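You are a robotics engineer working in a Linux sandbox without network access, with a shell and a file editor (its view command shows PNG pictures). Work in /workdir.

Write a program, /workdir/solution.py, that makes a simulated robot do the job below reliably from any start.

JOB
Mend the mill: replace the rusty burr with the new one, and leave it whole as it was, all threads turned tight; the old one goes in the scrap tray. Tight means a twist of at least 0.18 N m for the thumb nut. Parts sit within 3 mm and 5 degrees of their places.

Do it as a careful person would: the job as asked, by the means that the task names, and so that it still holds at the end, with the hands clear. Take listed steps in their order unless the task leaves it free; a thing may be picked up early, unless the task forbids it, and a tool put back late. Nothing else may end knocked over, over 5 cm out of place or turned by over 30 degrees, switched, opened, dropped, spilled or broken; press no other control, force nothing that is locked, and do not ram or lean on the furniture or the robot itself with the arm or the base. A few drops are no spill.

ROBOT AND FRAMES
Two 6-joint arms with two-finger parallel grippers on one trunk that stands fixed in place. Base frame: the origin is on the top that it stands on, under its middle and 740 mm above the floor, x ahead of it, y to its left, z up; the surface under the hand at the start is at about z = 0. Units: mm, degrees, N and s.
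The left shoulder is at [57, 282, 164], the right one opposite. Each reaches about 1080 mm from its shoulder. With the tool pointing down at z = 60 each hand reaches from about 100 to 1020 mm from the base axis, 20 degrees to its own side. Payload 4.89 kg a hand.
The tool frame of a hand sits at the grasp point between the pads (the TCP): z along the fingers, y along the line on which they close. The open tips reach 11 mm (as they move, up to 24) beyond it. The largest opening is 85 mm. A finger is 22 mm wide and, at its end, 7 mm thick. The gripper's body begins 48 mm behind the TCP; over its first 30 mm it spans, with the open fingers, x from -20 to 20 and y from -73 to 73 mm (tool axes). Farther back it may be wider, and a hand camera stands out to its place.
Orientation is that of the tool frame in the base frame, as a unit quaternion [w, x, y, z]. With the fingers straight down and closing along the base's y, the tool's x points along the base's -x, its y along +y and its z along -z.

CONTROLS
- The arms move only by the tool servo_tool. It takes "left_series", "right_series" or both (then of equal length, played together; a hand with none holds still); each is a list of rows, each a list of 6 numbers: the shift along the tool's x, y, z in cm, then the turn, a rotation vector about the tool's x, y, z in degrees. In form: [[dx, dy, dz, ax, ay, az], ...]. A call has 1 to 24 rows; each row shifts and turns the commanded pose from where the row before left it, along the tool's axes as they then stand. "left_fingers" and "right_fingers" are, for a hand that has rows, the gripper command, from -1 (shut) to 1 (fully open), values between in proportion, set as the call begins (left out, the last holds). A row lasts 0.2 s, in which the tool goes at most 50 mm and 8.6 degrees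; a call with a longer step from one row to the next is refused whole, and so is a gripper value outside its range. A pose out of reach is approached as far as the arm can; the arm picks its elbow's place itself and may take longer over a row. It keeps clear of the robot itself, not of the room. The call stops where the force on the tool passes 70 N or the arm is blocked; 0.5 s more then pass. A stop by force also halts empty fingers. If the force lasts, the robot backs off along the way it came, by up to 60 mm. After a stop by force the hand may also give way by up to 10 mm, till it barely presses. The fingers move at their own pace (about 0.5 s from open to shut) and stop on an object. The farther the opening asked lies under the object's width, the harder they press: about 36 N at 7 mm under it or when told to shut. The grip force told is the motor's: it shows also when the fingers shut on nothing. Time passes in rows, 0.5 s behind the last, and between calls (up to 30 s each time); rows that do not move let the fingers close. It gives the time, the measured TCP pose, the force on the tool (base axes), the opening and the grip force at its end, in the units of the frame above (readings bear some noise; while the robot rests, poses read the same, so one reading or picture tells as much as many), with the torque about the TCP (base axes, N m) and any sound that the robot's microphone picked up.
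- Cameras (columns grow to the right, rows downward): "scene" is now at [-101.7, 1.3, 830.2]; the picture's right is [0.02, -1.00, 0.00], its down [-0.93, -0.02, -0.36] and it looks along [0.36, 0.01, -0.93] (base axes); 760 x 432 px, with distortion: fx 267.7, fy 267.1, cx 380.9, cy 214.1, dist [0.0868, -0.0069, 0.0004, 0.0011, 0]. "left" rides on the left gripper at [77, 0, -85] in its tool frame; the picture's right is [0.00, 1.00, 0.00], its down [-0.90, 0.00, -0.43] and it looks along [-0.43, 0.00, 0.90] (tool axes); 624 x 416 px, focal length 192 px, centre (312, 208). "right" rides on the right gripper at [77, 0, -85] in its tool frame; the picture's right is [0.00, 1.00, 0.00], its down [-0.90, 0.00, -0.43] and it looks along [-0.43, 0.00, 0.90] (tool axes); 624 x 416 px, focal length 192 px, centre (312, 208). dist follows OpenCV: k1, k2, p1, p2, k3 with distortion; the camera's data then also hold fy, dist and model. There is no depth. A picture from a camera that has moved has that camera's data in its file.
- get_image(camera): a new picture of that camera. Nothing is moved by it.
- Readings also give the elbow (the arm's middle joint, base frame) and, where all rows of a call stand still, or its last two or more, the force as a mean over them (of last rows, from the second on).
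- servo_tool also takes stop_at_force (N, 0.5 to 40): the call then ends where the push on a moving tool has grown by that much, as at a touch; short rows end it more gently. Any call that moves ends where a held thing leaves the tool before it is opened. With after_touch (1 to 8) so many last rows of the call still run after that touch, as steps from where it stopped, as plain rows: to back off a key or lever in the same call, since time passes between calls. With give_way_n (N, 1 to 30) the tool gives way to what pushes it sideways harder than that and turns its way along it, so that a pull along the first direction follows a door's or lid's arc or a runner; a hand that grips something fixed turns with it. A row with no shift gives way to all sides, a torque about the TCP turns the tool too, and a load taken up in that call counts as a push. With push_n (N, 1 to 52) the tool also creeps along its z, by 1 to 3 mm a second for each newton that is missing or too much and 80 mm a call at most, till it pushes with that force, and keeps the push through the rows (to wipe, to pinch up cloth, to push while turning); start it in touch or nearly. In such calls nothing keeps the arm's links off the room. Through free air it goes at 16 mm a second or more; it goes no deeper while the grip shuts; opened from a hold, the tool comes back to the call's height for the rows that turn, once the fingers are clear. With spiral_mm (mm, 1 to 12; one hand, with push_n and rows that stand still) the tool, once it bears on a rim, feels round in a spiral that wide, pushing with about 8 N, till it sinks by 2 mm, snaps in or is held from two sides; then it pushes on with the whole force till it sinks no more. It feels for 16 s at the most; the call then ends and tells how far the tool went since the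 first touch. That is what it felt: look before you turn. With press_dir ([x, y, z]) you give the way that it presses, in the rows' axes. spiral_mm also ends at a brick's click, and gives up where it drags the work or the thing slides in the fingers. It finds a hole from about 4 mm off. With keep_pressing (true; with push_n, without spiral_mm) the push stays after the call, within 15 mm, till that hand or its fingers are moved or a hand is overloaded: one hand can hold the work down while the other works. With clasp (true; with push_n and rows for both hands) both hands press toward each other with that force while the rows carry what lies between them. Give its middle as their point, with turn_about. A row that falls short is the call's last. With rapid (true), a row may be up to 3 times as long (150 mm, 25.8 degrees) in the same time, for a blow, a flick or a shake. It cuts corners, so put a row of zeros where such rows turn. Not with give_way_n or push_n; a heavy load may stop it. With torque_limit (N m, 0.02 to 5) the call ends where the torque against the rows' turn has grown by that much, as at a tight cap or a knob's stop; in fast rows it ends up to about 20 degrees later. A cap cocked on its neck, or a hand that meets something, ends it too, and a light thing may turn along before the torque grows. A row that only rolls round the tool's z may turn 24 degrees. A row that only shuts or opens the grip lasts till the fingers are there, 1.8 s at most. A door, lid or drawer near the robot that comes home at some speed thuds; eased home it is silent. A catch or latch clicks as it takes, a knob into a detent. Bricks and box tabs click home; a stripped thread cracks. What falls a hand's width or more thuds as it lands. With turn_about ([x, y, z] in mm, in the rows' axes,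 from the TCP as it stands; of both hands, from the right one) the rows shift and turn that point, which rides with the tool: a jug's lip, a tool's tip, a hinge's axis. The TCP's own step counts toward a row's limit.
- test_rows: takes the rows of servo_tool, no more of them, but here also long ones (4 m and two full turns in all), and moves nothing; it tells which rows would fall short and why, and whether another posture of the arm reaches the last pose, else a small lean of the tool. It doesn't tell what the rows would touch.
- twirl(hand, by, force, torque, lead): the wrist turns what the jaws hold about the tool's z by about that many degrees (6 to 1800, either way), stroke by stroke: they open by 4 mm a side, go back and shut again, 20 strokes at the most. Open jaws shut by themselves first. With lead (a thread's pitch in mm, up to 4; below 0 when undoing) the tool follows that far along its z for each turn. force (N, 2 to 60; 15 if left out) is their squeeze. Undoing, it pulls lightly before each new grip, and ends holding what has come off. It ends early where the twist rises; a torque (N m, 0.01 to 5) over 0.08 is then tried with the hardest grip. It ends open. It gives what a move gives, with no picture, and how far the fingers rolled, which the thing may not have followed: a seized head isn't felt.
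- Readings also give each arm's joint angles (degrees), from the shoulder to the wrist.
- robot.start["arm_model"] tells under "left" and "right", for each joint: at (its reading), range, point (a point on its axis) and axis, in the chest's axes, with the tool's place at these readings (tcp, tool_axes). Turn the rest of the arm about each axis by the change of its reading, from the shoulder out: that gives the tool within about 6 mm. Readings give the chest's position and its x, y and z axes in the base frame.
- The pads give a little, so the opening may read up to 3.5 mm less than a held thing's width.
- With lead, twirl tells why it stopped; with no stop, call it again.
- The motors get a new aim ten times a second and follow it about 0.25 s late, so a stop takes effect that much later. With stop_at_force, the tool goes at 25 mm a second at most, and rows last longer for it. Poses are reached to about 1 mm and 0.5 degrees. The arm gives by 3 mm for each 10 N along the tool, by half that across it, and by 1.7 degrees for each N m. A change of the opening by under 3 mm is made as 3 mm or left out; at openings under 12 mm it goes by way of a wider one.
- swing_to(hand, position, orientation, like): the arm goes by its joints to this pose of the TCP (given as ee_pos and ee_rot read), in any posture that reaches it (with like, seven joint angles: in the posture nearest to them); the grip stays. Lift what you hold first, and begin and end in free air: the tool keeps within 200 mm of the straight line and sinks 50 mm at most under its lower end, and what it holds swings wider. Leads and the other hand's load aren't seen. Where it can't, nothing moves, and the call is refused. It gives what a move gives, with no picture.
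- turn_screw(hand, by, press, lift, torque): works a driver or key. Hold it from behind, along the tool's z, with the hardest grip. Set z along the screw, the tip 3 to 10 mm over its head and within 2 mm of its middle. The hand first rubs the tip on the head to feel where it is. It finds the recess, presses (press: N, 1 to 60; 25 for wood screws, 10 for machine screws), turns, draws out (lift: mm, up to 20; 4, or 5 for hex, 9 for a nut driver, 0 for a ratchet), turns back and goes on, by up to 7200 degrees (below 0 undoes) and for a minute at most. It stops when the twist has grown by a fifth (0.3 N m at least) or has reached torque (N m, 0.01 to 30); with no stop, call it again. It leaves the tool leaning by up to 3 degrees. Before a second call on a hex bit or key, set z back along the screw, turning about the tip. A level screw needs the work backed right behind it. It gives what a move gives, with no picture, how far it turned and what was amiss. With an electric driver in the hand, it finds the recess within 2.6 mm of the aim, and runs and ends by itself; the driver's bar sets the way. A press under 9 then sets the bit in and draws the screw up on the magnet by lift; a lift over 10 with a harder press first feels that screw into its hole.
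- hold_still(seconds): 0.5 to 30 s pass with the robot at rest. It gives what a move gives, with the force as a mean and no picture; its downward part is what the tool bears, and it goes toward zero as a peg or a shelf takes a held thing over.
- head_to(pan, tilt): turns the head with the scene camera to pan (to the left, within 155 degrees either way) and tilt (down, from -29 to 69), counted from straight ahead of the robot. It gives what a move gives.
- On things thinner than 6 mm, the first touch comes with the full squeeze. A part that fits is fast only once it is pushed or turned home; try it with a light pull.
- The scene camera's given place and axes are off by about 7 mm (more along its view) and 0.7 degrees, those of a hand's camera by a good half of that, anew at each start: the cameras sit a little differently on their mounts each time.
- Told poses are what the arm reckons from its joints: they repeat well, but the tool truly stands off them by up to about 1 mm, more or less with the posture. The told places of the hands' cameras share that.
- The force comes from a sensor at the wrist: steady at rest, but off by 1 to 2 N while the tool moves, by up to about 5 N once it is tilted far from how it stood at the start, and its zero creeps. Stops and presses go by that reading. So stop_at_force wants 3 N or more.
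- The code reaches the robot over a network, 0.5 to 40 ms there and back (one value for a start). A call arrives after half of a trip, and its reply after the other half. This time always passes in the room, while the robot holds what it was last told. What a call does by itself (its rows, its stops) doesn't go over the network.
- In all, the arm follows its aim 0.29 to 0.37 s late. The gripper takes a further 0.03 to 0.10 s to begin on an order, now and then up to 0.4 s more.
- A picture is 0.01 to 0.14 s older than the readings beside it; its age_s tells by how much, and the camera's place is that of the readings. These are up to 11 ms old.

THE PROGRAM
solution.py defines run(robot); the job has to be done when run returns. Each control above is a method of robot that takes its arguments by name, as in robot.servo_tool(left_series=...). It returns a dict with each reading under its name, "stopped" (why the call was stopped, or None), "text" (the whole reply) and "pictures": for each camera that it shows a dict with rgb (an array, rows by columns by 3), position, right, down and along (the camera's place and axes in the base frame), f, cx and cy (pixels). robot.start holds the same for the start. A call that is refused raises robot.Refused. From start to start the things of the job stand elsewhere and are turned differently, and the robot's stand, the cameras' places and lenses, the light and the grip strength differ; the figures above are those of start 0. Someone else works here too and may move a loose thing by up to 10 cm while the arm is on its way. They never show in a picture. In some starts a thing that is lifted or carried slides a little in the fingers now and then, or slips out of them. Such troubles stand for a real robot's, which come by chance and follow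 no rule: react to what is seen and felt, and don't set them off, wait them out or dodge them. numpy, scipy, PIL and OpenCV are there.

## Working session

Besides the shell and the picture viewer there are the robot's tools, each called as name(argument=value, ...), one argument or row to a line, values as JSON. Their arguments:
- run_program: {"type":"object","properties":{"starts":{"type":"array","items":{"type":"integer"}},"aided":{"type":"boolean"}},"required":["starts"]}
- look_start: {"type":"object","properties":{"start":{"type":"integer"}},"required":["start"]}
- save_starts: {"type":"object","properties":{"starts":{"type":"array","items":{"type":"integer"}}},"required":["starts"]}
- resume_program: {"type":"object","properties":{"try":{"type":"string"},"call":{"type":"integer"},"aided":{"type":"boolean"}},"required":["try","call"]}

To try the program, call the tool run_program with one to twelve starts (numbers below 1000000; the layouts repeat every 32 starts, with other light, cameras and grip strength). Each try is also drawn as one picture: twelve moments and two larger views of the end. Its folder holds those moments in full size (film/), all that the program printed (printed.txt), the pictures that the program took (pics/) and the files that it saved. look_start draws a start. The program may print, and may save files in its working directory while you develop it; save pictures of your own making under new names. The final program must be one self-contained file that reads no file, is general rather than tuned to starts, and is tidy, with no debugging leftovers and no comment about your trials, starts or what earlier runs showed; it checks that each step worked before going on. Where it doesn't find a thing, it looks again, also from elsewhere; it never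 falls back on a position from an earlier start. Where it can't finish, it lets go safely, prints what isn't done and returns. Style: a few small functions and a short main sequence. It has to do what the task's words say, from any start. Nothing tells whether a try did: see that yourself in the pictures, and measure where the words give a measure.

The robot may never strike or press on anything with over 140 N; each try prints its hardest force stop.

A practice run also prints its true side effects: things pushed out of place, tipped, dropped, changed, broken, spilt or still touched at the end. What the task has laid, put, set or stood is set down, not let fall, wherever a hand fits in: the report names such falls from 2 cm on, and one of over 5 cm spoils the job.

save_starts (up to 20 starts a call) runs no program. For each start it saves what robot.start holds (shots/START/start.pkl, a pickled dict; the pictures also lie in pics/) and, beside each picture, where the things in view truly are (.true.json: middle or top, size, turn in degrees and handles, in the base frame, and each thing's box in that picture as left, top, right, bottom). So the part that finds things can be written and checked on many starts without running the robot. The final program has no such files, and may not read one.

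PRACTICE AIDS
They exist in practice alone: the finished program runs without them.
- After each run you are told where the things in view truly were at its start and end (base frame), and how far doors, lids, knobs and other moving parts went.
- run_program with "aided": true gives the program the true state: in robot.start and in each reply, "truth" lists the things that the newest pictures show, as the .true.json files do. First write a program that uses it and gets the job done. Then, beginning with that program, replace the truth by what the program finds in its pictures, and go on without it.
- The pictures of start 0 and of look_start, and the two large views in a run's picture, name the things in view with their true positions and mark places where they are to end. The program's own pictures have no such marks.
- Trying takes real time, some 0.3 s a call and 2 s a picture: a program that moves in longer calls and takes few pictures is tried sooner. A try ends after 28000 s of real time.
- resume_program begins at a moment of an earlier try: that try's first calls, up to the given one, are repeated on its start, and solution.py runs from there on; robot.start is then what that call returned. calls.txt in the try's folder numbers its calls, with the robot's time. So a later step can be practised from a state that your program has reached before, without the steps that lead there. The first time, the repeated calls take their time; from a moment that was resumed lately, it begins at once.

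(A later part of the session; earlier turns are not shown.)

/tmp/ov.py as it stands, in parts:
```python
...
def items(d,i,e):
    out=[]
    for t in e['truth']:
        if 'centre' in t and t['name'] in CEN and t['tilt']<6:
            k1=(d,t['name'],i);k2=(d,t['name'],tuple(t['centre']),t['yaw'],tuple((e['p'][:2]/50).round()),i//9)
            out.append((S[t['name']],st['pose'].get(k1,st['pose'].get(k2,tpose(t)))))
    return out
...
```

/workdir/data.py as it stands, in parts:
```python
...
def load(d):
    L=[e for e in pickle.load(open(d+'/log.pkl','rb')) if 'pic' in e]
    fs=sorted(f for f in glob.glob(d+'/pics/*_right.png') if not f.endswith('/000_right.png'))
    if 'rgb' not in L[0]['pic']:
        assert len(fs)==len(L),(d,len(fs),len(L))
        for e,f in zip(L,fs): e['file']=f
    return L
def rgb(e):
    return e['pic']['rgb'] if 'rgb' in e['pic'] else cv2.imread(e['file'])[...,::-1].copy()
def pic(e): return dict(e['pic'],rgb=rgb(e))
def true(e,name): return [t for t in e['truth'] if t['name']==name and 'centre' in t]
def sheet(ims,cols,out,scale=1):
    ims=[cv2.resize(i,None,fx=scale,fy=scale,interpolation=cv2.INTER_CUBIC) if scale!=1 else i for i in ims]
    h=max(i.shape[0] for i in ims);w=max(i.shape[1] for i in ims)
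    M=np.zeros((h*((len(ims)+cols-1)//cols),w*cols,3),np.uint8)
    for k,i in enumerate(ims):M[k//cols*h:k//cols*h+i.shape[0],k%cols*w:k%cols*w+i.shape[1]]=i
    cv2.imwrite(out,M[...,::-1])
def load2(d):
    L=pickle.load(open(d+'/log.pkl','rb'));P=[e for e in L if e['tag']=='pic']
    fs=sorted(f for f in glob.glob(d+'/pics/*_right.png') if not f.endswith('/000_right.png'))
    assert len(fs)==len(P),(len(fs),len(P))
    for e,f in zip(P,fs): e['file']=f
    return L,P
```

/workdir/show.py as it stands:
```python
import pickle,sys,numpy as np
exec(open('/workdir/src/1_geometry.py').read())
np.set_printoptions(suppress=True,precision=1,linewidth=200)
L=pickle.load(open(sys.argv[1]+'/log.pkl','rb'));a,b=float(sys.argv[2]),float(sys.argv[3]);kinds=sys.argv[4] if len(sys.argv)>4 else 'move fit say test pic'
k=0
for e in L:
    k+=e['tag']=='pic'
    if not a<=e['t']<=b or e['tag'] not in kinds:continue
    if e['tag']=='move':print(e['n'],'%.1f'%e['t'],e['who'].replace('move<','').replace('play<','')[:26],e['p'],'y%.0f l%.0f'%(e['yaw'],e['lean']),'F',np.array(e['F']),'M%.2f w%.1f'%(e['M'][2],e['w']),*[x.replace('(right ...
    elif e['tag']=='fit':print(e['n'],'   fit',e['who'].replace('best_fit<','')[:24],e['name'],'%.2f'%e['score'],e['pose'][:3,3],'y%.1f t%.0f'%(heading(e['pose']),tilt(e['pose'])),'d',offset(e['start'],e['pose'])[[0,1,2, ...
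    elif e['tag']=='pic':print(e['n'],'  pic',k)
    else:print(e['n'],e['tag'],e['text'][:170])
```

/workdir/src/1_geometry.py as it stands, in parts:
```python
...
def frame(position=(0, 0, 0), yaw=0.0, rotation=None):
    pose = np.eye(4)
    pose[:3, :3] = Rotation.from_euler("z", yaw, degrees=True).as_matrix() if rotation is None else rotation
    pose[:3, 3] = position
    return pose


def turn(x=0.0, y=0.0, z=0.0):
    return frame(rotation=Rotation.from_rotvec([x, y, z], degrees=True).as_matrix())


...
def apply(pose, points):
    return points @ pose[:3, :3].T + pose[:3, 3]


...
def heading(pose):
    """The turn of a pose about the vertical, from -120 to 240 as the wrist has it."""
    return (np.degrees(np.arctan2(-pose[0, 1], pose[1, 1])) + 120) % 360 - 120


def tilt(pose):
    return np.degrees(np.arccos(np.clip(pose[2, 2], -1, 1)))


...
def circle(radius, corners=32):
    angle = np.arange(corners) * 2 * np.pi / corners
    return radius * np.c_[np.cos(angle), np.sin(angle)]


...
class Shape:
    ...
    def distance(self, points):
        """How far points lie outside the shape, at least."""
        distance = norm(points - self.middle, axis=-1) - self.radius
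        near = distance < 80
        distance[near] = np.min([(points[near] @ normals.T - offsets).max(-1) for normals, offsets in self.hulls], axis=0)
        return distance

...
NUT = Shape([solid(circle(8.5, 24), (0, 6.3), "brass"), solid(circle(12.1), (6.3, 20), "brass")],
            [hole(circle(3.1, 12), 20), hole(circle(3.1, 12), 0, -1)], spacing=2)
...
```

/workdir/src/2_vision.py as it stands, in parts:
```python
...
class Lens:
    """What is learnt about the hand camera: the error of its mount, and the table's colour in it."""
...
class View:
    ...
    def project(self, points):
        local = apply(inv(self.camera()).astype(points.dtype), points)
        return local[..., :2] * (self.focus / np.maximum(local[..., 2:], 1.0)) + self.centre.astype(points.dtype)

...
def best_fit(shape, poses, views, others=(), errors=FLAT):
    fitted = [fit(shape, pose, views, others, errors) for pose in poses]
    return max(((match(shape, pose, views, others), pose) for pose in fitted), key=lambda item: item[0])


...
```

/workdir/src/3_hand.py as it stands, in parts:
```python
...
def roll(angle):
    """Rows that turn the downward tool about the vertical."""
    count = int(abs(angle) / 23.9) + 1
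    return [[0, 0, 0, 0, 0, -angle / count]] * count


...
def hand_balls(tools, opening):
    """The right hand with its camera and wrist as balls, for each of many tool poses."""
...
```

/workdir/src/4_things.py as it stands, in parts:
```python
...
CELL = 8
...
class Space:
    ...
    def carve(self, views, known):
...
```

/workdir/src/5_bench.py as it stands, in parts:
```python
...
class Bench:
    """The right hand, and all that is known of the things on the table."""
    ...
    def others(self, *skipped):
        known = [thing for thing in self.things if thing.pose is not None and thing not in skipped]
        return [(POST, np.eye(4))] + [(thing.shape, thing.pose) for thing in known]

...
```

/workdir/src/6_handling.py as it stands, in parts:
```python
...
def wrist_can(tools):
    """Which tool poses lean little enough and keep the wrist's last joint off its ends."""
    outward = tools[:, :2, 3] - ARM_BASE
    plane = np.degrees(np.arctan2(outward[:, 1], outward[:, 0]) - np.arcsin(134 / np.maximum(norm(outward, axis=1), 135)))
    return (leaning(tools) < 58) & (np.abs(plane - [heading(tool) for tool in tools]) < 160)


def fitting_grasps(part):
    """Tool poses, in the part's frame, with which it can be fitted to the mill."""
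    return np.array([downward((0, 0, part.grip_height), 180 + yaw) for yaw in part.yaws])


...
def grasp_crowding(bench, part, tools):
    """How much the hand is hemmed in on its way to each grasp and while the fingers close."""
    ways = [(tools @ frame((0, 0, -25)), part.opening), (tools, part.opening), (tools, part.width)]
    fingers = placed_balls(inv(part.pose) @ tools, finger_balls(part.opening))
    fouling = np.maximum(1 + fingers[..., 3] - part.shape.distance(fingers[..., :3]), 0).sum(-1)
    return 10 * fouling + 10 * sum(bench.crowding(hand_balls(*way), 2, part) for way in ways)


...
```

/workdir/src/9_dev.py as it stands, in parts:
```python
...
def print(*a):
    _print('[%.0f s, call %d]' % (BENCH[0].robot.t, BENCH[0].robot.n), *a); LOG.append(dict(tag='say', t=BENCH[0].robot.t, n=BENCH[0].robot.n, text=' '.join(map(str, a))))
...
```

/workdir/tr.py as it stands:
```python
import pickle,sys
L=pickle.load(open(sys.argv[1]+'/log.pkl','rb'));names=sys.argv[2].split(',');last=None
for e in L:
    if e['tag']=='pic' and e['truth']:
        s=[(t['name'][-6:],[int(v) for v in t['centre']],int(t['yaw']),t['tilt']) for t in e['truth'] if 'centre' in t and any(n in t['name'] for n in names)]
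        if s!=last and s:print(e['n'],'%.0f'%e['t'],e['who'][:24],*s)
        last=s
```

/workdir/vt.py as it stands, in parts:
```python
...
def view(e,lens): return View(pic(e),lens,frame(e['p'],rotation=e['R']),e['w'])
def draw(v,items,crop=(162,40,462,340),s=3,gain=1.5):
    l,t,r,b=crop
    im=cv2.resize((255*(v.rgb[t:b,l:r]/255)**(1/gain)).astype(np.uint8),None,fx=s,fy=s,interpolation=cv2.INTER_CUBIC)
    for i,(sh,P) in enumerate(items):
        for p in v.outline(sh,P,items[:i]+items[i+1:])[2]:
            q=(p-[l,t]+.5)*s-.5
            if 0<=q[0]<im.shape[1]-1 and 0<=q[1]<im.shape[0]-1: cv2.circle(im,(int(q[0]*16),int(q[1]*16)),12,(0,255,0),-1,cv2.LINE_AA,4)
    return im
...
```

View /workdir/pics/t1.png

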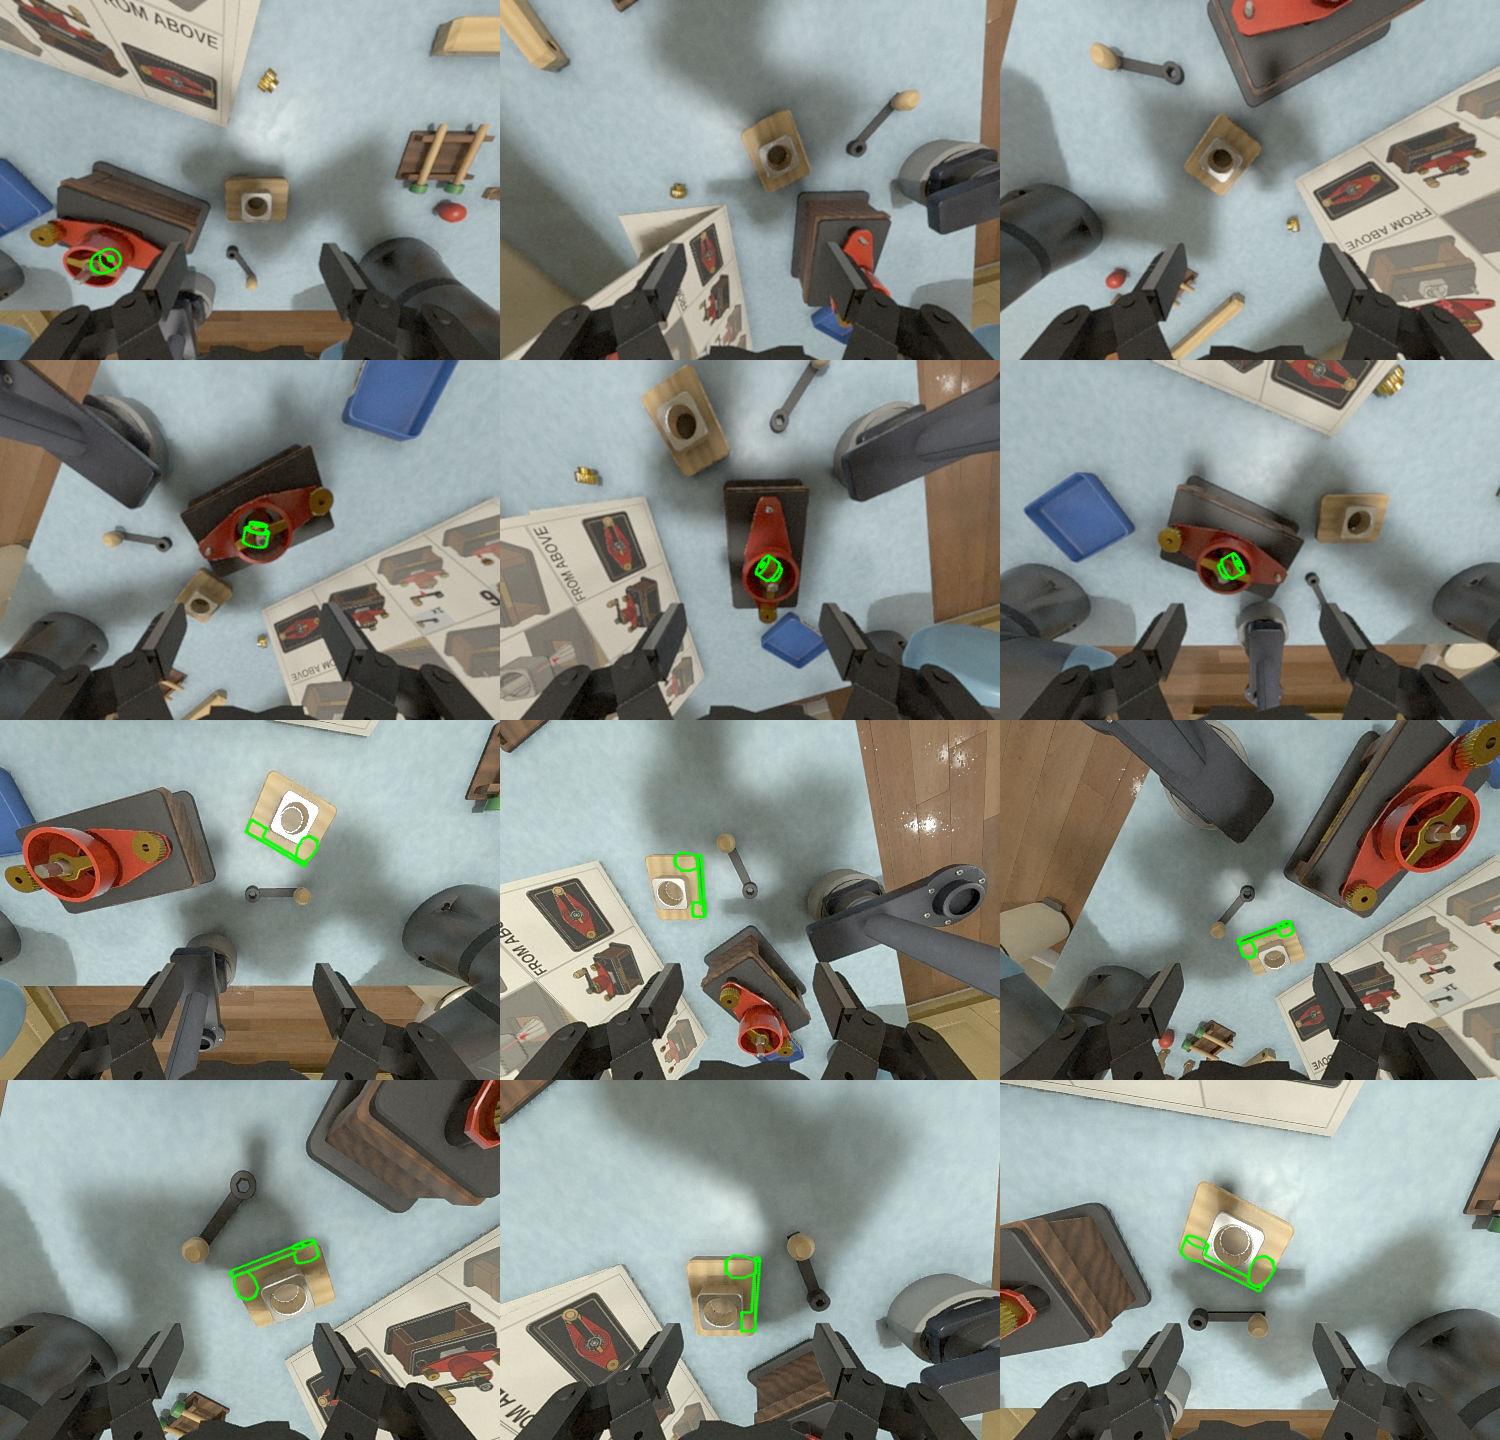

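```bash
cd /workdir && cat >> vt.py <<'E'
class FakeRobot:
    def __init__(s,e): s.start={'right_ee_pos':e['p'],'right_ee_rot':np.roll(Rotation.from_matrix(e['R']).as_quat(),1),'right_width':e['w']}
    def test_rows(s,**k): return {'text':'every row'}
def bench_at(run,n):
    L,P=load2(run);e=[p for p in P if p['n']<=n][-1]
    b=Bench(FakeRobot(e));b.lens=Lens(pic(P[0]));b.lens.correction=P[-1]['corr']
    S=[p for p in P if 'survey' in p['who']]
    for t,(_,pose) in zip(b.things,P[len(S)]['things']):t.pose=pose
    b.space.carve([view(p,b.lens) for p in S[:6]],b.others())
    for t,(_,pose) in zip(b.things,e['things']):t.pose=pose
    return b,L,P
def space_pic(b,s=6):
    h=(b.space.field<0).sum(2)*CELL
    im=cv2.applyColorMap(np.clip(h*255/290,0,255).astype(np.uint8)[::-1,::-1],cv2.COLORMAP_JET)[...,::-1]
    im=cv2.resize(im,None,fx=s,fy=s,interpolation=cv2.INTER_NEAREST)
    for sh,p in b.others():
        for q in apply(p,sh.sparse): cv2.circle(im,(int((516-q[1])/CELL*s),int((556-q[0])/CELL*s)),1,(255,255,255),-1)
    return im
E
cat > t2.py <<'E'
from vt import *
b,L,P=bench_at('runs/023_start9',275)
nut=b.nuts[1] if b.nuts[1].pose[2,3]<50 else b.nuts[0]
print(nut.pose[:3,3])
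g=fitting_grasps(nut);tools=nut.pose@g
print(np.round([heading(t) for t in tools]),wrist_can(tools)*1,np.round(grasp_crowding(b,nut,tools)))
B=hand_balls(tools,42)
print(np.round(B[3,-10:]),np.round(b.space.distance(B[3,-10:,:3])))
sheet([space_pic(b)]+[rgb(p) for p in P[:3]],2,'pics/t1.png')
E
python3 t2.py
```

```text
[284.00033672 226.99272861  -0.00000303]
[-30.  -0.  30.  60.  90. 120. 150. 180. 210. 240. -90. -60.] [1 1 1 1 1 1 1 1 1 0 1 1] [384. 384. 384. 453. 384. 384. 480. 400. 384. 384. 384. 384.]
[[284. 227. 101.  22.]
 [284. 227. 144.  40.]
 [284. 227. 189.  42.]
 [284. 227. 229.  45.]
 [261. 188. 144.  20.]
 [245. 160. 124.  26.]
 [283. 227. 271.  52.]
 [233. 141. 271.  52.]
 [288. 109. 271.  52.]
 [343.  77. 271.  52.]] [ 82.  92. 107. 118. 104. 112. 118. 134.  71.  11.]
```

View /workdir/pics/t1.png

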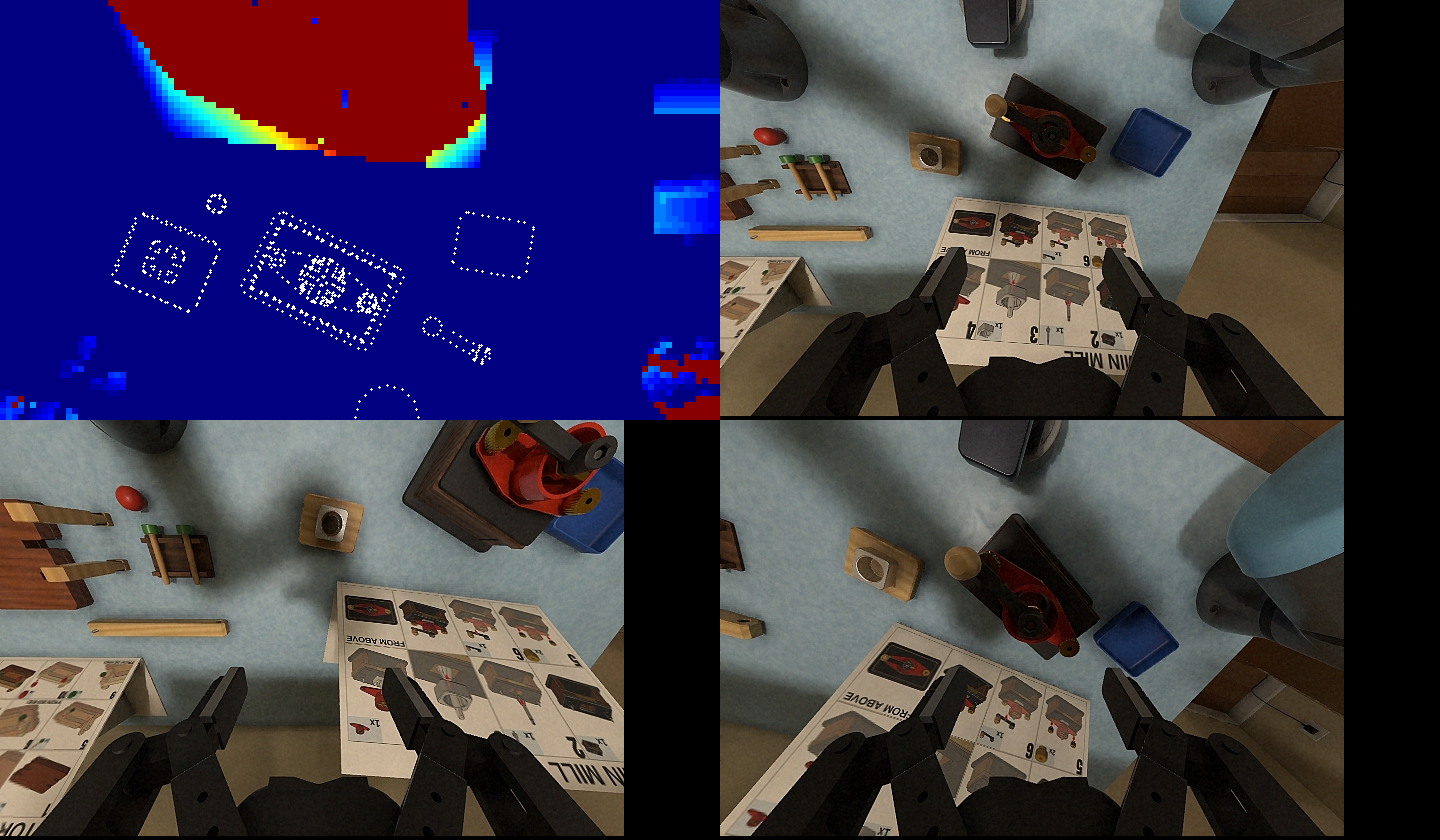

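```bash
cd /workdir && python3 - <<'E'
import json,glob
for s in range(0,32,3):
    for f in glob.glob(f'shots/{s}/pics/*scene.true.json')+glob.glob(f'shots/{s}/*scene.true.json'):
        d=json.load(open(f)); d=d if isinstance(d,list) else d.get('things',d)
        for t in d:
            if 'leaflet' in t.get('name',''): print(s,{k:v for k,v in t.items() if k not in('box','name')})
E
echo; python3 show.py runs/023_start11 598 800 "fit say" | cut -c1-170; python3 tr.py runs/023_start11 "new burr,shaft" | awk '$2>560 && $2<830'
```

```text
0 {'centre': [431.0, 154.0, 133.0], 'size': [420.0, 193.0, 265.0], 'yaw': -89.0, 'tilt': 0, 'foot_top_z': [0.0, 265.0]}
3 {'centre': [524.0, 202.0, 133.0], 'size': [420.0, 193.0, 265.0], 'yaw': -74.0, 'tilt': 0, 'foot_top_z': [0.0, 265.0]}
6 {'centre': [444.0, 200.0, 133.0], 'size': [420.0, 193.0, 265.0], 'yaw': -90.0, 'tilt': 0, 'foot_top_z': [0.0, 265.0]}
9 {'centre': [446.0, 75.0, 133.0], 'size': [420.0, 193.0, 265.0], 'yaw': -96.0, 'tilt': 0, 'foot_top_z': [0.0, 265.0]}
12 {'centre': [503.0, 160.0, 133.0], 'size': [420.0, 193.0, 265.0], 'yaw': -104.0, 'tilt': 0, 'foot_top_z': [0.0, 265.0]}
18 {'centre': [498.0, 114.0, 133.0], 'size': [420.0, 193.0, 265.0], 'yaw': -86.0, 'tilt': 0, 'foot_top_z': [0.0, 265.0]}
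21 {'centre': [387.0, -12.0, 133.0], 'size': [420.0, 193.0, 265.0], 'yaw': -91.0, 'tilt': 0, 'foot_top_z': [0.0, 265.0]}
24 {'centre': [493.0, 44.0, 133.0], 'size': [420.0, 193.0, 265.0], 'yaw': -84.0, 'tilt': 0, 'foot_top_z': [0.0, 265.0]}
27 {'centre': [480.0, 97.0, 133.0], 'size': [420.0, 193.0, 265.0], 'yaw': -104.0, 'tilt': 0, 'foot_top_z': [0.0, 265.0]}
30 {'centre': [477.0, 58.0, 133.0], 'size': [420.0, 193.0, 265.0], 'yaw': -70.0, 'tilt': 0, 'foot_top_z': [0.0, 265.0]}

323    fit track<check_seated<fit_p mill 0.57 [171.6  29.5  -0. ] y-107.6 t0 d [ 0.5 -0.1 -0.   0.1]
323    fit track<check_seated<fit_p new burr 0.57 [171.4  29.4  78. ] y68.8 t0 d [-0.2 -0.1  0.  -3.6]
323 say Trying again: the new burr does not sit right.
343    fit fit_lying<find_loose<bri new burr 0.18 [359.3 151.   66.9] y-22.7 t92 d [ -8.4 -25.7   5.9  82.1]
343    fit fit_lying<find_loose<bri new burr 0.21 [358.9 151.5  65.7] y5.0 t97 d [-0.4  0.5 -1.2 -1. ]
350    fit fit_lying<find_loose<bri new burr 0.24 [391.5  79.8  44.8] y166.2 t90 d [  6.3  -8.9 -22.2 -98. ]
350    fit fit_lying<find_loose<bri new burr 0.24 [391.4  79.7  44. ] y200.1 t89 d [-0.1 -0.1 -0.8 -0.6]
357    fit fit_lying<find_loose<bri new burr 0.13 [313.1 120.8 180.9] y81.4 t1 d [-0.   4.6 -2.1 81.4]
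357    fit fit_lying<find_loose<bri new burr 0.14 [313.1 120.7 181. ] y82.4 t1 d [-0.  -0.   0.1  1. ]
371    fit fit_lying<find_loose<bri new burr 0.59 [171.3  29.6  78.5] y70.6 t1 d [-0.6  0.3 -0.5  0.5]
371    fit fit_lying<find_loose<bri new burr 0.60 [171.3  30.6  77.9] y71.4 t5 d [ 0.1  1.  -0.6  0.8]
376    fit track<approach<fetch new burr 0.54 [171.3  31.   77.9] y73.9 t5 d [-0.   0.3  0.   2.5]
380    fit track<take<fetch new burr 0.46 [171.6  30.8  77.9] y74.9 t5 d [ 0.8 -0.3 -0.   1. ]
383    fit track<hover<insert mill 0.65 [171.9  29.5  -0. ] y-107.7 t0 d [ 0.3  0.  -0.  -0. ]
383    fit measure_hold<hover<inser new burr 0.35 [171.7  28.2 169.2] y71.2 t1 d [-0.  -0.   0.8 -1.2]
386    fit track<hover<insert mill 0.49 [171.5  29.3  -0. ] y-107.5 t0 d [-0.4 -0.2 -0.   0.2]
386    fit measure_hold<hover<inser new burr 0.51 [171.3  28.3  92.4] y73.3 t1 d [-0.   0.  -0.1  1. ]
303 568 look<take<fetch ('w burr', [141, -170, 31], -108, 0) (' shaft', [171, 30, 113], -108, 0)
308 576 look<hover<insert ('w burr', [169, 30, 182], -106, 0) (' shaft', [171, 30, 113], -108, 0)
311 584 look<hover<insert ('w burr', [169, 30, 103], -106, 0) (' shaft', [171, 30, 113], -108, 0)
314 589 look<hover<insert ('w burr', [169, 30, 103], -106, 1) (' shaft', [171, 30, 113], -108, 0)
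317 594 look<hover<insert ('w burr', [170, 30, 103], -107, 1) (' shaft', [171, 30, 113], -108, 0)
323 606 look<check_seated<fit_pa ('w burr', [171, 30, 89], -108, 0) (' shaft', [171, 30, 113], -108, 0)
380 775 look<take<fetch ('w burr', [171, 30, 89], -107, 0) (' shaft', [171, 30, 113], -108, 0)
383 781 look<hover<insert ('w burr', [171, 28, 181], -109, 4) (' shaft', [171, 30, 113], -108, 0)
386 788 look<hover<insert ('w burr', [171, 28, 105], -108, 4) (' shaft', [171, 30, 113], -108, 0)
392 801 look<check_seated<fit_pa ('w burr', [171, 30, 89], -108, 0) (' shaft', [171, 29, 113], -106, 0)
```

```bash
cd /workdir && python3 show.py runs/023_start7 1000 1016 | cut -c1-230; python3 tr.py runs/023_start7 "crank" ; echo; python3 show.py runs/023_start11 250 420 "fit say" | cut -c1-170;  python3 show.py runs/023_start11 392 402 "move" | cut -c1-200; python3 tr.py runs/023_start11 "nut" | awk '$2>240 && $2<480'
```

```text
505 1001.2 travel [147.6  36.2 205. ] y12 l0 F [-0.6  0.3 -0.1] M0.01 w63.9
506 1002.3 travel [147.6  36.5 195. ] y12 l0 F [-0.9  0.4  0.3] M0.02 w63.9
507   pic 65
508 1007.6 travel [147.5  36.5 194.7] y152 l1 F [-0.5  0.7 -0.1] M0.02 w63.9
509   pic 66
509    fit track<look_from_both_sid mill 0.65 [144.9  37.    0. ] y-99.4 t0 d [ 0.3 -0.2  0.  -0.1]
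509    fit align_shaft<run<run shaft 0.34 [146.   37.4  -0. ] y-99.6 t0 d [ 0.7 -0.  -0.  -6.3]
512 1012.1 travel [273.2   1.3 195.8] y121 l0 F [-1.2  0.5 -0.3] M0.01 w41.9
513 1014.0 travel [274.3   1.4  71.5] y121 l0 F [-0.3  0.5  0.6] M0.02 w41.9
513 say Trying again: the hand did not get to the crank.
514 1015.1 grip<back_off [274.3   1.4  71.5] y121 l0 F [-0.3  0.6  0.6] M0.02 w49.9
6 9 look<survey<run (' crank', [143, 6, 164], -104, 3)
23 56 look<take<fetch (' crank', [143, 6, 164], -103, 3)
32 69 look<set_down<park (' crank', [288, -33, 18], -60, 0)
549 1135 look<take<fetch (' crank', [288, -33, 18], -61, 1)
554 1143 look<hover<insert (' crank', [138, 0, 187], -99, 1)
563 1158 look<look_from_both_side (' crank', [139, -1, 163], -98, 4)
572 1176 look<take<fit_crank (' crank', [139, -1, 163], -99, 4)
581 1190 look<look_from_both_side (' crank', [139, -1, 164], -99, 3)

125 say Trying again: the thumb nut slipped out of the fingers.
146    fit fit_lying<find_loose<bri thumb nut 0.49 [254.6 167.3   0.4] y0.1 t2 d [ 0.1  0.8 -0.6  0.1]
146    fit fit_lying<find_loose<bri thumb nut 0.49 [254.9 167.9   0.3] y0.2 t4 d [ 0.3  0.6 -0.1  0.1]
146    fit fit_lying<find_loose<bri thumb nut 0.48 [253.9 167.2   0. ] y0.1 t0 d [-0.9 -0.6  0.  -0.1]
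151    fit track<approach<fetch thumb nut 0.49 [253.3 167.2   0. ] y-59.9 t0 d [-0.7 -0.1 -0.  -0. ]
155    fit track<take<fetch thumb nut 0.53 [254.5 167.9  -0. ] y-60.0 t0 d [ 0.6  0.6  0.  -0.1]
164    fit track<set_down<fetch thumb nut 0.43 [271.8 165.8   0. ] y169.6 t0 d [ 0.9  0.7  0.  -0.1]
169    fit track<approach<fetch thumb nut 0.51 [271.4 165.6  -0. ] y169.5 t0 d [-0.4 -0.2 -0.  -0.1]
173    fit track<take<fetch thumb nut 0.51 [272.7 166.4   0. ] y169.4 t0 d [ 0.5  0.8 -0.  -0.1]
176 say Trying again: the thumb nut slipped out of the fingers.
195    fit fit_lying<find_loose<bri thumb nut 0.36 [224.6 -20.9  15.2] y233.4 t94 d [-8.9  7.3 12.2 37.1]
195    fit fit_lying<find_loose<bri thumb nut 0.41 [224.5 -20.3  16.6] y206.9 t101 d [-0.1  0.6  1.4 -1.6]
195    fit fit_lying<find_loose<bri thumb nut 0.40 [224.7 -20.1  15.7] y206.2 t101 d [ 0.2  0.2  0.  -0.7]
201    fit track<approach<fetch thumb nut 0.39 [225.1 -20.6  15.7] y128.9 t101 d [ 0.5 -0.4  0.  -0.9]
203 say Trying again: the fingers met something on their way to the thumb nut.
198 393.2 travel [264.6 -52.7 140.7] y23 l40 F [-2.2 -0.5  2.9] M0.05 w42.1
199 396.1 travel [274.5 -64.5 140.4] y-43 l56 F [ 0.1 -0.1 -0.1] M-0.05 w42.1
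200 397.8 travel [273.8 -64.5  48.4] y-43 l56 F [-0.8 -0.4  0.1] M-0.12 w42.1
202 399.2 take [269.2 -61.7  44.6] y-44 l56 F [ 0.3 -0.5  1.1] M-0.06 w42.1
203 401.2 take [255.  -47.9  32. ] y-44 l56 F [-0.1  0.1  1.2] M-0.09 w42.1 stopped in row 7 : the force on the tool changed by as much as was asked
131 265 look<look_around<find_lo ('mb nut', [253, 168, 10], -55, 0) ('mb nut', [240, -195, 10], -17, 0)
155 312 look<take<fetch ('mb nut', [254, 168, 10], -56, 0) ('mb nut', [240, -195, 10], -17, 0)
164 326 look<set_down<fetch ('mb nut', [271, 166, 10], 174, 0) ('mb nut', [240, -195, 10], -17, 0)
173 340 look<take<fetch ('mb nut', [272, 166, 10], 172, 1) ('mb nut', [240, -195, 10], -17, 0)
182 353 look<look_around<find_lo ('mb nut', [232, -28, 13], -135, 90) ('mb nut', [240, -195, 10], -17, 0)
242 475 look<set_down<fetch ('mb nut', [298, -163, 10], 101, 0) ('mb nut', [240, -195, 10], -17, 0)
```

```bash
cd /workdir && cat > t3.py <<'E'
from vt import *
# after each hover: where the hand was told to go, against where it came to rest
for s in (0,1,2,3,4,6,7,8,9,11):
    L,P=load2(f'runs/023_start{s}');out=[]
    for i,e in enumerate(L):
        if e['tag']=='fit' and 'measure_hold' in e['who'] and e['name']!='crank':
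            mill=L[i-1]['pose'];pc=L[i-2];nxt=L[i+1]
            if nxt['tag']!='move' or pc['tag']!='pic':continue
            seats=[mill[:2,3]] if e['name']!='thumb nut' else [apply(mill,np.array([x,0,0.]))[:2] for x in (66,-66)]
            want=min((q-e['pose'][:2,3] for q in seats),key=norm);got=(nxt['p']-pc['p'])[:2]
            out.append('%s(%.1f %.1f)'%(e['name'][-3:],*(got-want)))
    print(s,*out)
E
python3 t3.py; head -12 runs/023_start0/calls.txt | cut -c1-200
```

```text
0 urr(-1.6 0.5) urr(-1.4 0.0) per(-0.1 0.1) per(0.1 0.4) nut(0.0 0.2) nut(-0.6 -0.2)
1 urr(0.6 -0.1) urr(0.7 0.4) per(0.3 -0.1) per(0.9 -0.5) nut(-0.4 -0.8) nut(-0.1 0.9)
2 urr(0.6 0.2) urr(0.7 0.6) per(-0.2 0.7) per(0.4 0.2) nut(0.9 0.0) nut(1.0 1.0)
3 urr(0.2 -0.3) urr(0.8 0.4) per(0.5 0.3) per(0.4 -0.1) nut(0.7 0.6) nut(-0.2 -0.4)
4 urr(0.1 1.3) urr(-0.0 0.9) per(-0.3 0.7) per(0.4 1.4) nut(0.5 0.4) nut(-1.2 -0.6)
6 urr(-0.3 0.4) urr(-0.0 1.5) per(-0.7 0.6) per(0.2 0.4) nut(-0.0 1.7) nut(-0.0 -0.3)
7 urr(0.2 1.0) urr(-0.8 1.4) per(-0.3 0.9) per(-0.1 1.0) nut(0.0 0.5) nut(0.1 0.3) nut(0.2 0.4) nut(0.3 0.3) nut(0.1 -0.1) nut(0.2 0.3) nut(0.5 -0.1) nut(-1.5 0.5)
8 urr(-0.0 1.6) urr(-0.4 2.1) per(0.0 0.0) per(0.4 -0.4) nut(1.5 0.6) nut(-0.6 0.1)
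9 urr(-0.9 2.1) urr(-0.7 1.6) per(-0.5 0.2) per(0.1 0.9) nut(-0.4 0.4)
11 urr(-1.3 0.1) urr(-2.0 0.4) urr(-1.7 0.6) urr(-1.4 -0.5) urr(-0.1 -1.5) urr(-0.3 -1.8) per(-1.2 -0.6) per(-0.4 -0.5) nut(-0.7 -0.4) nut(-0.9 -0.7)
1 1.5 s servo_tool
2 3.5 s servo_tool
3 4.9 s servo_tool
4 6.9 s servo_tool
5 9.2 s servo_tool
6 9.2 s get_image
7 12.5 s servo_tool
8 12.6 s get_image
9 18.1 s servo_tool
10 18.1 s get_image
11 21.9 s servo_tool
12 21.9 s get_image
```

```bash
cd /workdir && python3 show.py runs/023_start11 401 480 "fit say" | cut -c1-170; cat > t1.py <<'E'
from vt import *
b,L,P=bench_at('runs/023_start11',195)
PP=[p for p in P if p['n']<=195][-3:];V=[view(p,b.lens) for p in PP]
print([t for t in true(PP[-1],'thumb nut')])
f=[e for e in L if e['tag']=='fit' and e['n']==195][-1]['pose']
ims=[]
def cr(v,p,r=40):
    c=v.project(p[None].astype(float))[0].astype(int);return (c[0]-r,c[1]-r,c[0]+r,c[1]+r)
for v in V: ims.append(draw(v,[],crop=cr(v,f[:3,3]),s=5))
for v in V: ims.append(draw(v,[(NUT,f)],crop=cr(v,f[:3,3]),s=5))
res=[]
for yaw in range(0,360,15):
    p=frame((232,-28,12.1),yaw)@turn(x=90)@frame((0,0,-10))
    res.append(best_fit(NUT,[p],V,b.others())+(yaw,))
print([(y,round(s,2)) for s,_,y in res])
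g=max(res,key=lambda r:r[0])[1]
for v in V: ims.append(draw(v,[(NUT,g)],crop=cr(v,f[:3,3]),s=5))
sheet(ims,3,'pics/t1.png')
E
python3 t1.py
```

```text
203 say Trying again: the fingers met something on their way to the thumb nut.
223    fit fit_lying<find_loose<bri thumb nut 0.40 [225.4 -19.9  14.3] y222.5 t93 d [-7.3  8.  14.3 30.8]
223    fit fit_lying<find_loose<bri thumb nut 0.45 [225.2 -19.4  15.4] y-115.3 t100 d [-0.2  0.4  1.2  2.6]
223    fit fit_lying<find_loose<bri thumb nut 0.45 [225.2 -19.4  15.4] y-115.0 t100 d [-0.   0.   0.   0.3]
229    fit track<approach<fetch thumb nut 0.36 [223.1 -16.9  15.4] y124.7 t100 d [-2.   2.5  0.  -0.6]
242    fit track<set_down<fetch thumb nut 0.61 [ 299.2 -162.7    0. ] y5.8 t0 d [-1.1  1.6  0.   0.1]
[{'name': 'thumb nut', 'centre': [232.0, -28.0, 13.0], 'size': [26.0, 26.0, 20.0], 'yaw': -135.0, 'tilt': 90, 'foot_top_z': [-5.0, 31.0]}, {'name': 'thumb nut', 'centre': [240.0, -195.0, 10.0], 'size': [26.0, 26.0, 20.0], 'yaw': -17.0, 'tilt': 0, 'foot_top_z': [0.0, 20.0]}]
[(0, np.float64(0.23)), (15, np.float64(0.26)), (30, np.float64(0.32)), (45, np.float64(0.37)), (60, np.float64(0.29)), (75, np.float64(0.29)), (90, np.float64(0.25)), (105, np.float64(0.27)), (120, np.float64(0.31)), (135, np.float64(0.32)), (150, np.float64(0.28)), (165, np.float64(0.27)), (180, np.float64(0.26)), (195, np.float64(0.28)), (210, np.float64(0.26)), (225, np.float64(0.24)), (240, np.float64(0.28)), (255, np.float64(0.26)), (270, np.float64(0.25)), (285, np.float64(0.27)), (300, np.float64(0.29)), (315, np.float64(0.29)), (330, np.float64(0.27)), (345, np.float64(0.32))]
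```

View /workdir/pics/t1.png

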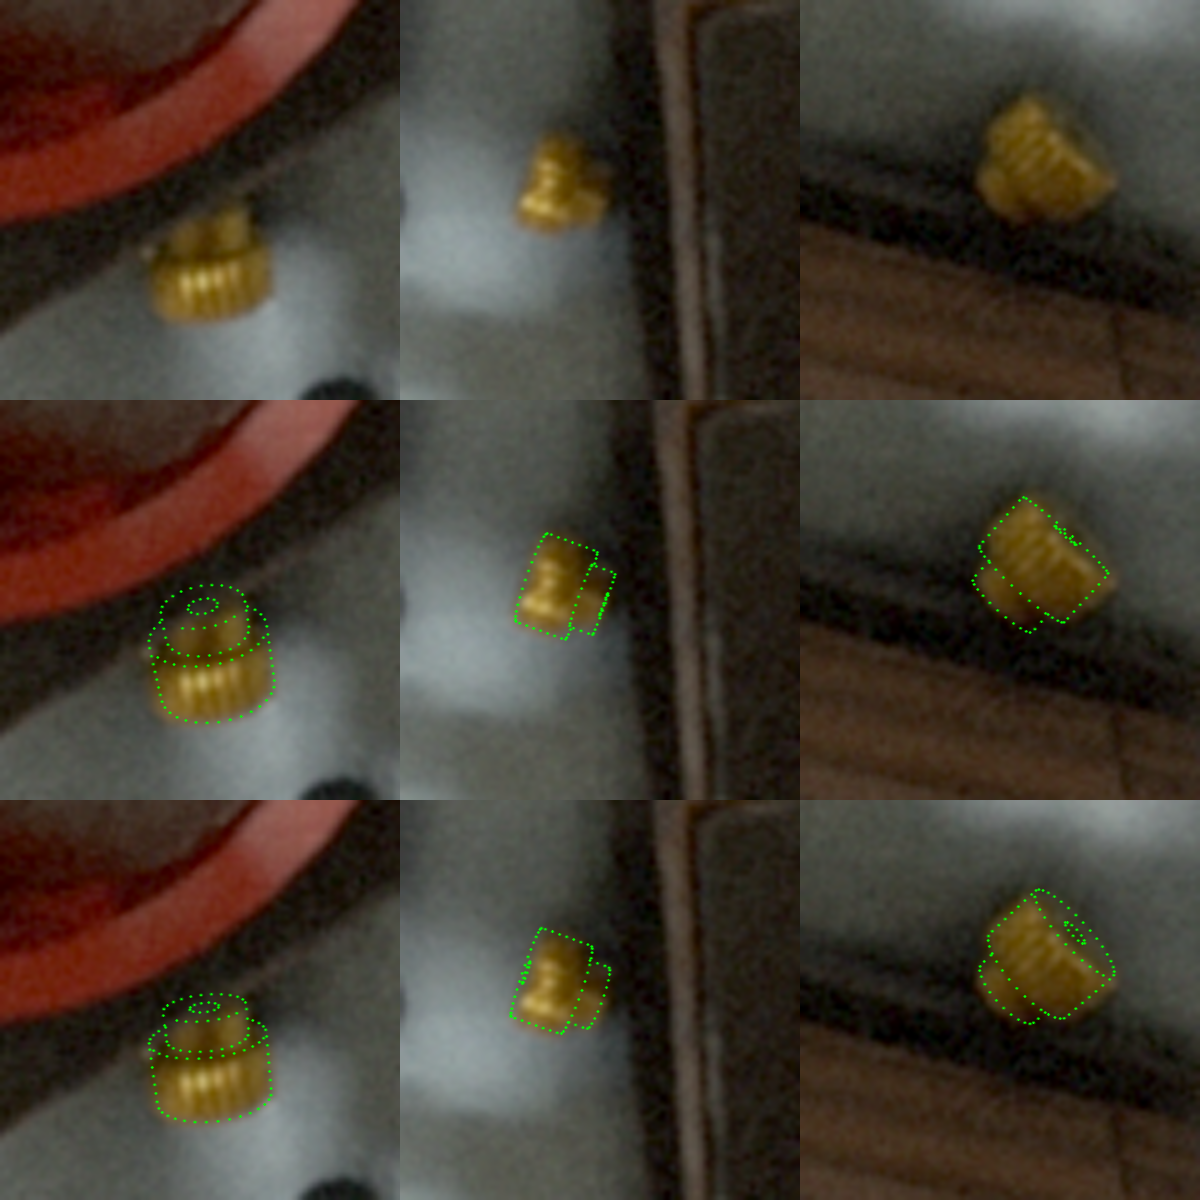

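```bash
cd /workdir && cat > ck.py <<'E'
from vt import *
for r in sys.argv[1:]:
    L=pickle.load(open(r+'/log.pkl','rb'));out=[]
    for i,e in enumerate(L):
        if e['tag']=='fit' and 'fit_crank' in e['who'] and 'track' not in e['who']:
            pc=[x for x in L[:i] if x['tag']=='pic'][-1]
            if not pc['truth']:out.append('%.1f'%tilt(e['pose']));continue
            t=true(pc,'mill crank')[0];m=true(pc,'mill body')[0];mill=pc['things'][0][1]
            out.append('%.1f/%d(y%.1f/%d)'%(tilt(e['pose']),t['tilt'],heading(e['pose'])-heading(mill),t['yaw']-m['yaw']))
    print(r[-7:],*out)
E
python3 ck.py runs/023_start*; python3 show.py runs/023_start6 720 780 move | cut -c1-150
```

```text
_start0 3.8/5(y-0.4/0) 2.7/3(y0.3/1)
_start1 4.2/5(y0.5/0) 4.2/5(y0.5/1) 4.5/5(y0.3/1) 2.4/3(y0.0/0)
start10
start11 3.4/5(y-0.3/0) 3.7/5(y0.9/1) 3.5/5(y0.8/1) 3.7/5(y0.3/1) 3.7/5(y0.7/1) 3.9/5(y0.2/1)
_start2 1.6/2(y0.7/0)
_start3 3.4/4(y0.9/2) 3.4/4(y0.0/0) 3.3/4(y0.6/1)
_start4 1.5/2(y0.0/0)
_start5
_start6 3.2/5(y1.5/1) 3.6/4(y2.5/1) 3.1/5(y1.4/0) 2.9/5(y0.6/0)
_start7 3.6/4(y1.0/1) 2.5/3(y0.0/0)
_start8 3.8/5(y0.9/0) 3.7/5(y0.8/0) 3.8/5(y0.6/0) 4.0/5(y1.5/1) 3.6/5(y1.1/1)
_start9
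412 721.6 travel [204.2 135.6 204.7] y94 l0 F [-0.5 -0.3 -0.6] M0.02 w23.2
413 722.6 travel [204.2 135.5 194. ] y94 l0 F [-0.5 -0.3 -0.1] M0.01 w23.2
415 725.4 insert [204.5 135.8 194.6] y94 l0 F [-0.8 -0.3 -0.3] M0.00 w23.2
416 727.8 insert [202.6 136.  172.1] y94 l0 F [-1.1 -0.4  0.7] M0.02 w23.2 stopped in row 9 : the force on the tool changed by as much as was asked
417 728.8 fit_crank [201.8 134.8 173.4] y94 l2 F [ 1.7  5.9 -1.9] M0.02 w23.2
418 730.4 fit_crank [201.5 134.6 172.1] y94 l2 F [0.4 4.3 3.6] M0.01 w23.2
419 732.0 grip<release [201.5 134.7 172.1] y94 l2 F [-0.5 -0.4  0.2] M0.01 w42.3
420 733.5 release [201.4 132.3 215.4] y94 l2 F [-0.4 -0.3 -0.2] M-0.02 w42.3
421 736.1 travel [202.5 131.2 215.2] y22 l0 F [ 0.1 -0.4  0.2] M0.01 w64.4
422 737.1 travel [202.3 131.  209.9] y22 l0 F [-0.5 -0.4  0.5] M0.01 w64.4
424 742.1 travel [202.5 131.5 210.4] y162 l0 F [-0.7 -0.3  0.1] M-0.01 w64.4
426 745.7 travel [202.3 131.7 233.6] y162 l0 F [-0.3 -0.5  0. ] M-0.02 w64.4
427 748.3 travel [202.  126.7 233. ] y93 l4 F [-0.2 -0.2  0.1] M-0.01 w42.3
429 750.8 take [202.6 127.9 210.8] y93 l4 F [ 0.  -0.2  0.2] M0.03 w42.3
430 753.2 take [202.7 130.2 173.1] y93 l4 F [ 0.  -0.4  0.5] M0.01 w42.3
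431 754.5 grip<take [202.6 130.2 173.1] y93 l4 F [-0.4 -0.5  0.6] M0.00 w23.2
433 756.7 fit_crank [202.4 130.5 173. ] y93 l4 F [-1.2 -1.   5.3] M-0.01 w23.2
434 757.8 fit_crank [202.4 130.7 173. ] y92 l4 F [-0.5 -0.7  5.4] M0.04 w23.2
435 758.8 fit_crank [201.5 130.5 174.3] y93 l3 F [ 0.9  0.1 -1.6] M0.00 w23.2
436 760.4 fit_crank [201.7 130.7 173. ] y93 l3 F [ 0.3 -0.4  2. ] M0.01 w23.2
437 761.6 grip<release [201.4 130.5 171.5] y93 l3 F [-0.6 -0.3  0.4] M0.02 w42.3
438 763.0 release [202.  128.  216.5] y93 l3 F [ 0.  -0.2  0.1] M-0.01 w42.3
439 765.6 travel [202.1 132.4 216.6] y22 l1 F [-0.1 -0.7  0.2] M0.02 w64.4
440 766.7 travel [202.1 132.5 210.2] y22 l0 F [-0.5 -0.3  0.6] M0.01 w64.4
442 772.0 travel [202.  132.5 209.9] y162 l0 F [-0.3 -0.2  0.3] M-0.01 w64.4
444 776.0 travel [202.  132.5 232.6] y162 l0 F [-0.5 -0.4 -0.1] M0.00 w64.4
445 778.6 travel [198.4 127.1 232.9] y94 l4 F [-0.3  0.   0. ] M0.01 w42.3
```

```bash
cd /workdir && cat x1.py; cat runs/022_start0/printed.txt | cut -c1-200 | head -50; cat runs/021_start0/printed.txt | cut -c1-200 | head -30
```

```text
def _exp(robot):
    bench=Bench(robot);h=bench.hand
    seat=at_height(downward((189.3,30.5,0),104),173)
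    def about(dx,pitch):return seat@frame((dx,0,0))@frame((0,0,22))@turn(y=-pitch)@frame((0,0,-22))
    def report():
        r=robot.r.get_image(camera='right')
        return [(t['tilt'],int(t['foot_top_z'][0])) for t in r['truth'] if t['name']=='mill crank'][0]
    tl=None
    for press in (5,):
      for dx in (0,1,2,3.5,-1):
        line='press %s dx %s:'%(press,dx)
        for pitch in (0,1,2,2.5,3,3.5):
            if tl:
                h.move(about(.3,tl[0]-.2),42,step=10);h.grip(0)
            g=about(dx,pitch)
            h.move(lifted(g,2),step=5);h.move(lifted(g,-press*.3),step=1);h.play(STILL*3)
            f=seat[:3,:3].T@h.read('mean force');h.grip(42);h.move(lifted(seat,30),step=15)
            tl=report();line+=' p%s F(%.0f %.0f %.0f)%s'%(pitch,*f,tl)
        _print(line)
_run=_exp
press 5 dx 0: p0 F(0 -0 -3)(5, 141) p1 F(-0 1 -3)(5, 141) p2 F(0 1 -3)(3, 143) p2.5 F(0 2 -6)(2, 144) p3 F(0 2 -5)(3, 142) p3.5 F(-1 1 -5)(5, 141)
press 5 dx 1: p0 F(-2 1 -2)(5, 141) p1 F(-1 1 -2)(5, 141) p2 F(-1 1 -3)(2, 144) p2.5 F(-4 -1 -4)(5, 141) p3 F(-1 1 -3)(5, 141) p3.5 F(-3 0 -5)(4, 142)
press 5 dx 2: p0 F(-4 1 -3)(5, 141) p1 F(-3 1 -2)(5, 141) p2 F(-4 0 -3)(2, 144) p2.5 F(-16 -1 0)(5, 141) p3 F(-4 0 -3)(3, 143) p3.5 F(-7 1 -4)(4, 142)
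press 5 dx 3.5: p0 F(-11 2 -3)(5, 141) p1 F(-8 3 -3)(5, 141) p2 F(-7 2 -2)(4, 142) p2.5 F(-8 1 -4)(5, 141) p3 F(-7 2 -2)(3, 143) p3.5 F(-19 8 -3)(5, 141)
press 5 dx -1: p0 F(13 10 -7)(5, 141) p1 F(3 6 -5)(5, 141) p2 F(3 6 -5)(5, 141) p2.5 F(1 4 -3)(5, 141) p3 F(3 5 -4)(5, 141) p3.5 F(4 5 -4)(5, 141)
(0, 0, 0, 42) F[-0.57 -0.32 -0.02] [('shaft', [189, 31, 113], -76, 1, [63, 162]), ('crank', [199, -7, 163], -76, 5, [141, 185])]
(0, 0, 0, 28) F[-3.72  3.84  0.19] [('shaft', [189, 31, 113], -76, 1, [63, 162]), ('crank', [198, -7, 163], -76, 5, [141, 185])]
(1.5, 0, 0, 28) F[-4.54  7.3   2.18] [('shaft', [189, 31, 113], -76, 1, [63, 162]), ('crank', [199, -7, 163], -76, 5, [141, 185])]
(-1.5, 0, 0, 28) F[-0.79 -0.16  0.4 ] [('shaft', [189, 31, 113], -76, 1, [63, 162]), ('crank', [198, -7, 163], -76, 5, [141, 185])]
(1.5, 0, 6, 28) F[-4.1   6.89  2.44] [('shaft', [189, 31, 113], -77, 1, [63, 162]), ('crank', [198, -7, 163], -76, 5, [141, 185])]
(0, 0, 6, 28) F[-4.27  3.7   4.59] [('shaft', [189, 31, 113], -77, 1, [63, 162]), ('crank', [198, -7, 163], -77, 5, [141, 185])]
(-1.5, 0, 6, 28) F[-0.78 -0.08  2.94] [('shaft', [189, 31, 113], -77, 1, [63, 162]), ('crank', [198, -7, 163], -77, 5, [141, 185])]
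(1.5, 2, 4, 28) F[-4.63  8.38  2.35] [('shaft', [189, 31, 113], -77, 1, [63, 162]), ('crank', [198, -7, 163], -77, 3, [143, 184])]
(0, 3, 4, 28) F[-3.74  4.2   3.64] [('shaft', [189, 31, 113], -76, 1, [63, 162]), ('crank', [199, -7, 163], -76, 5, [141, 185])]
(1, -2, 4, 28) F[-4.63  6.8   1.32] [('shaft', [189, 31, 113], -76, 1, [63, 162]), ('crank', [198, -7, 163], -76, 5, [141, 185])]
(2.5, 0, 10, 42) F[-4.97 10.03  3.97] [('shaft', [189, 31, 113], -76, 1, [63, 162]), ('crank', [198, -7, 163], -76, 5, [141, 185])]
later [('shaft', [189, 31, 113], -76, 1, [63, 162]), ('crank', [198, -7, 163], -76, 5, [141, 185])]
```

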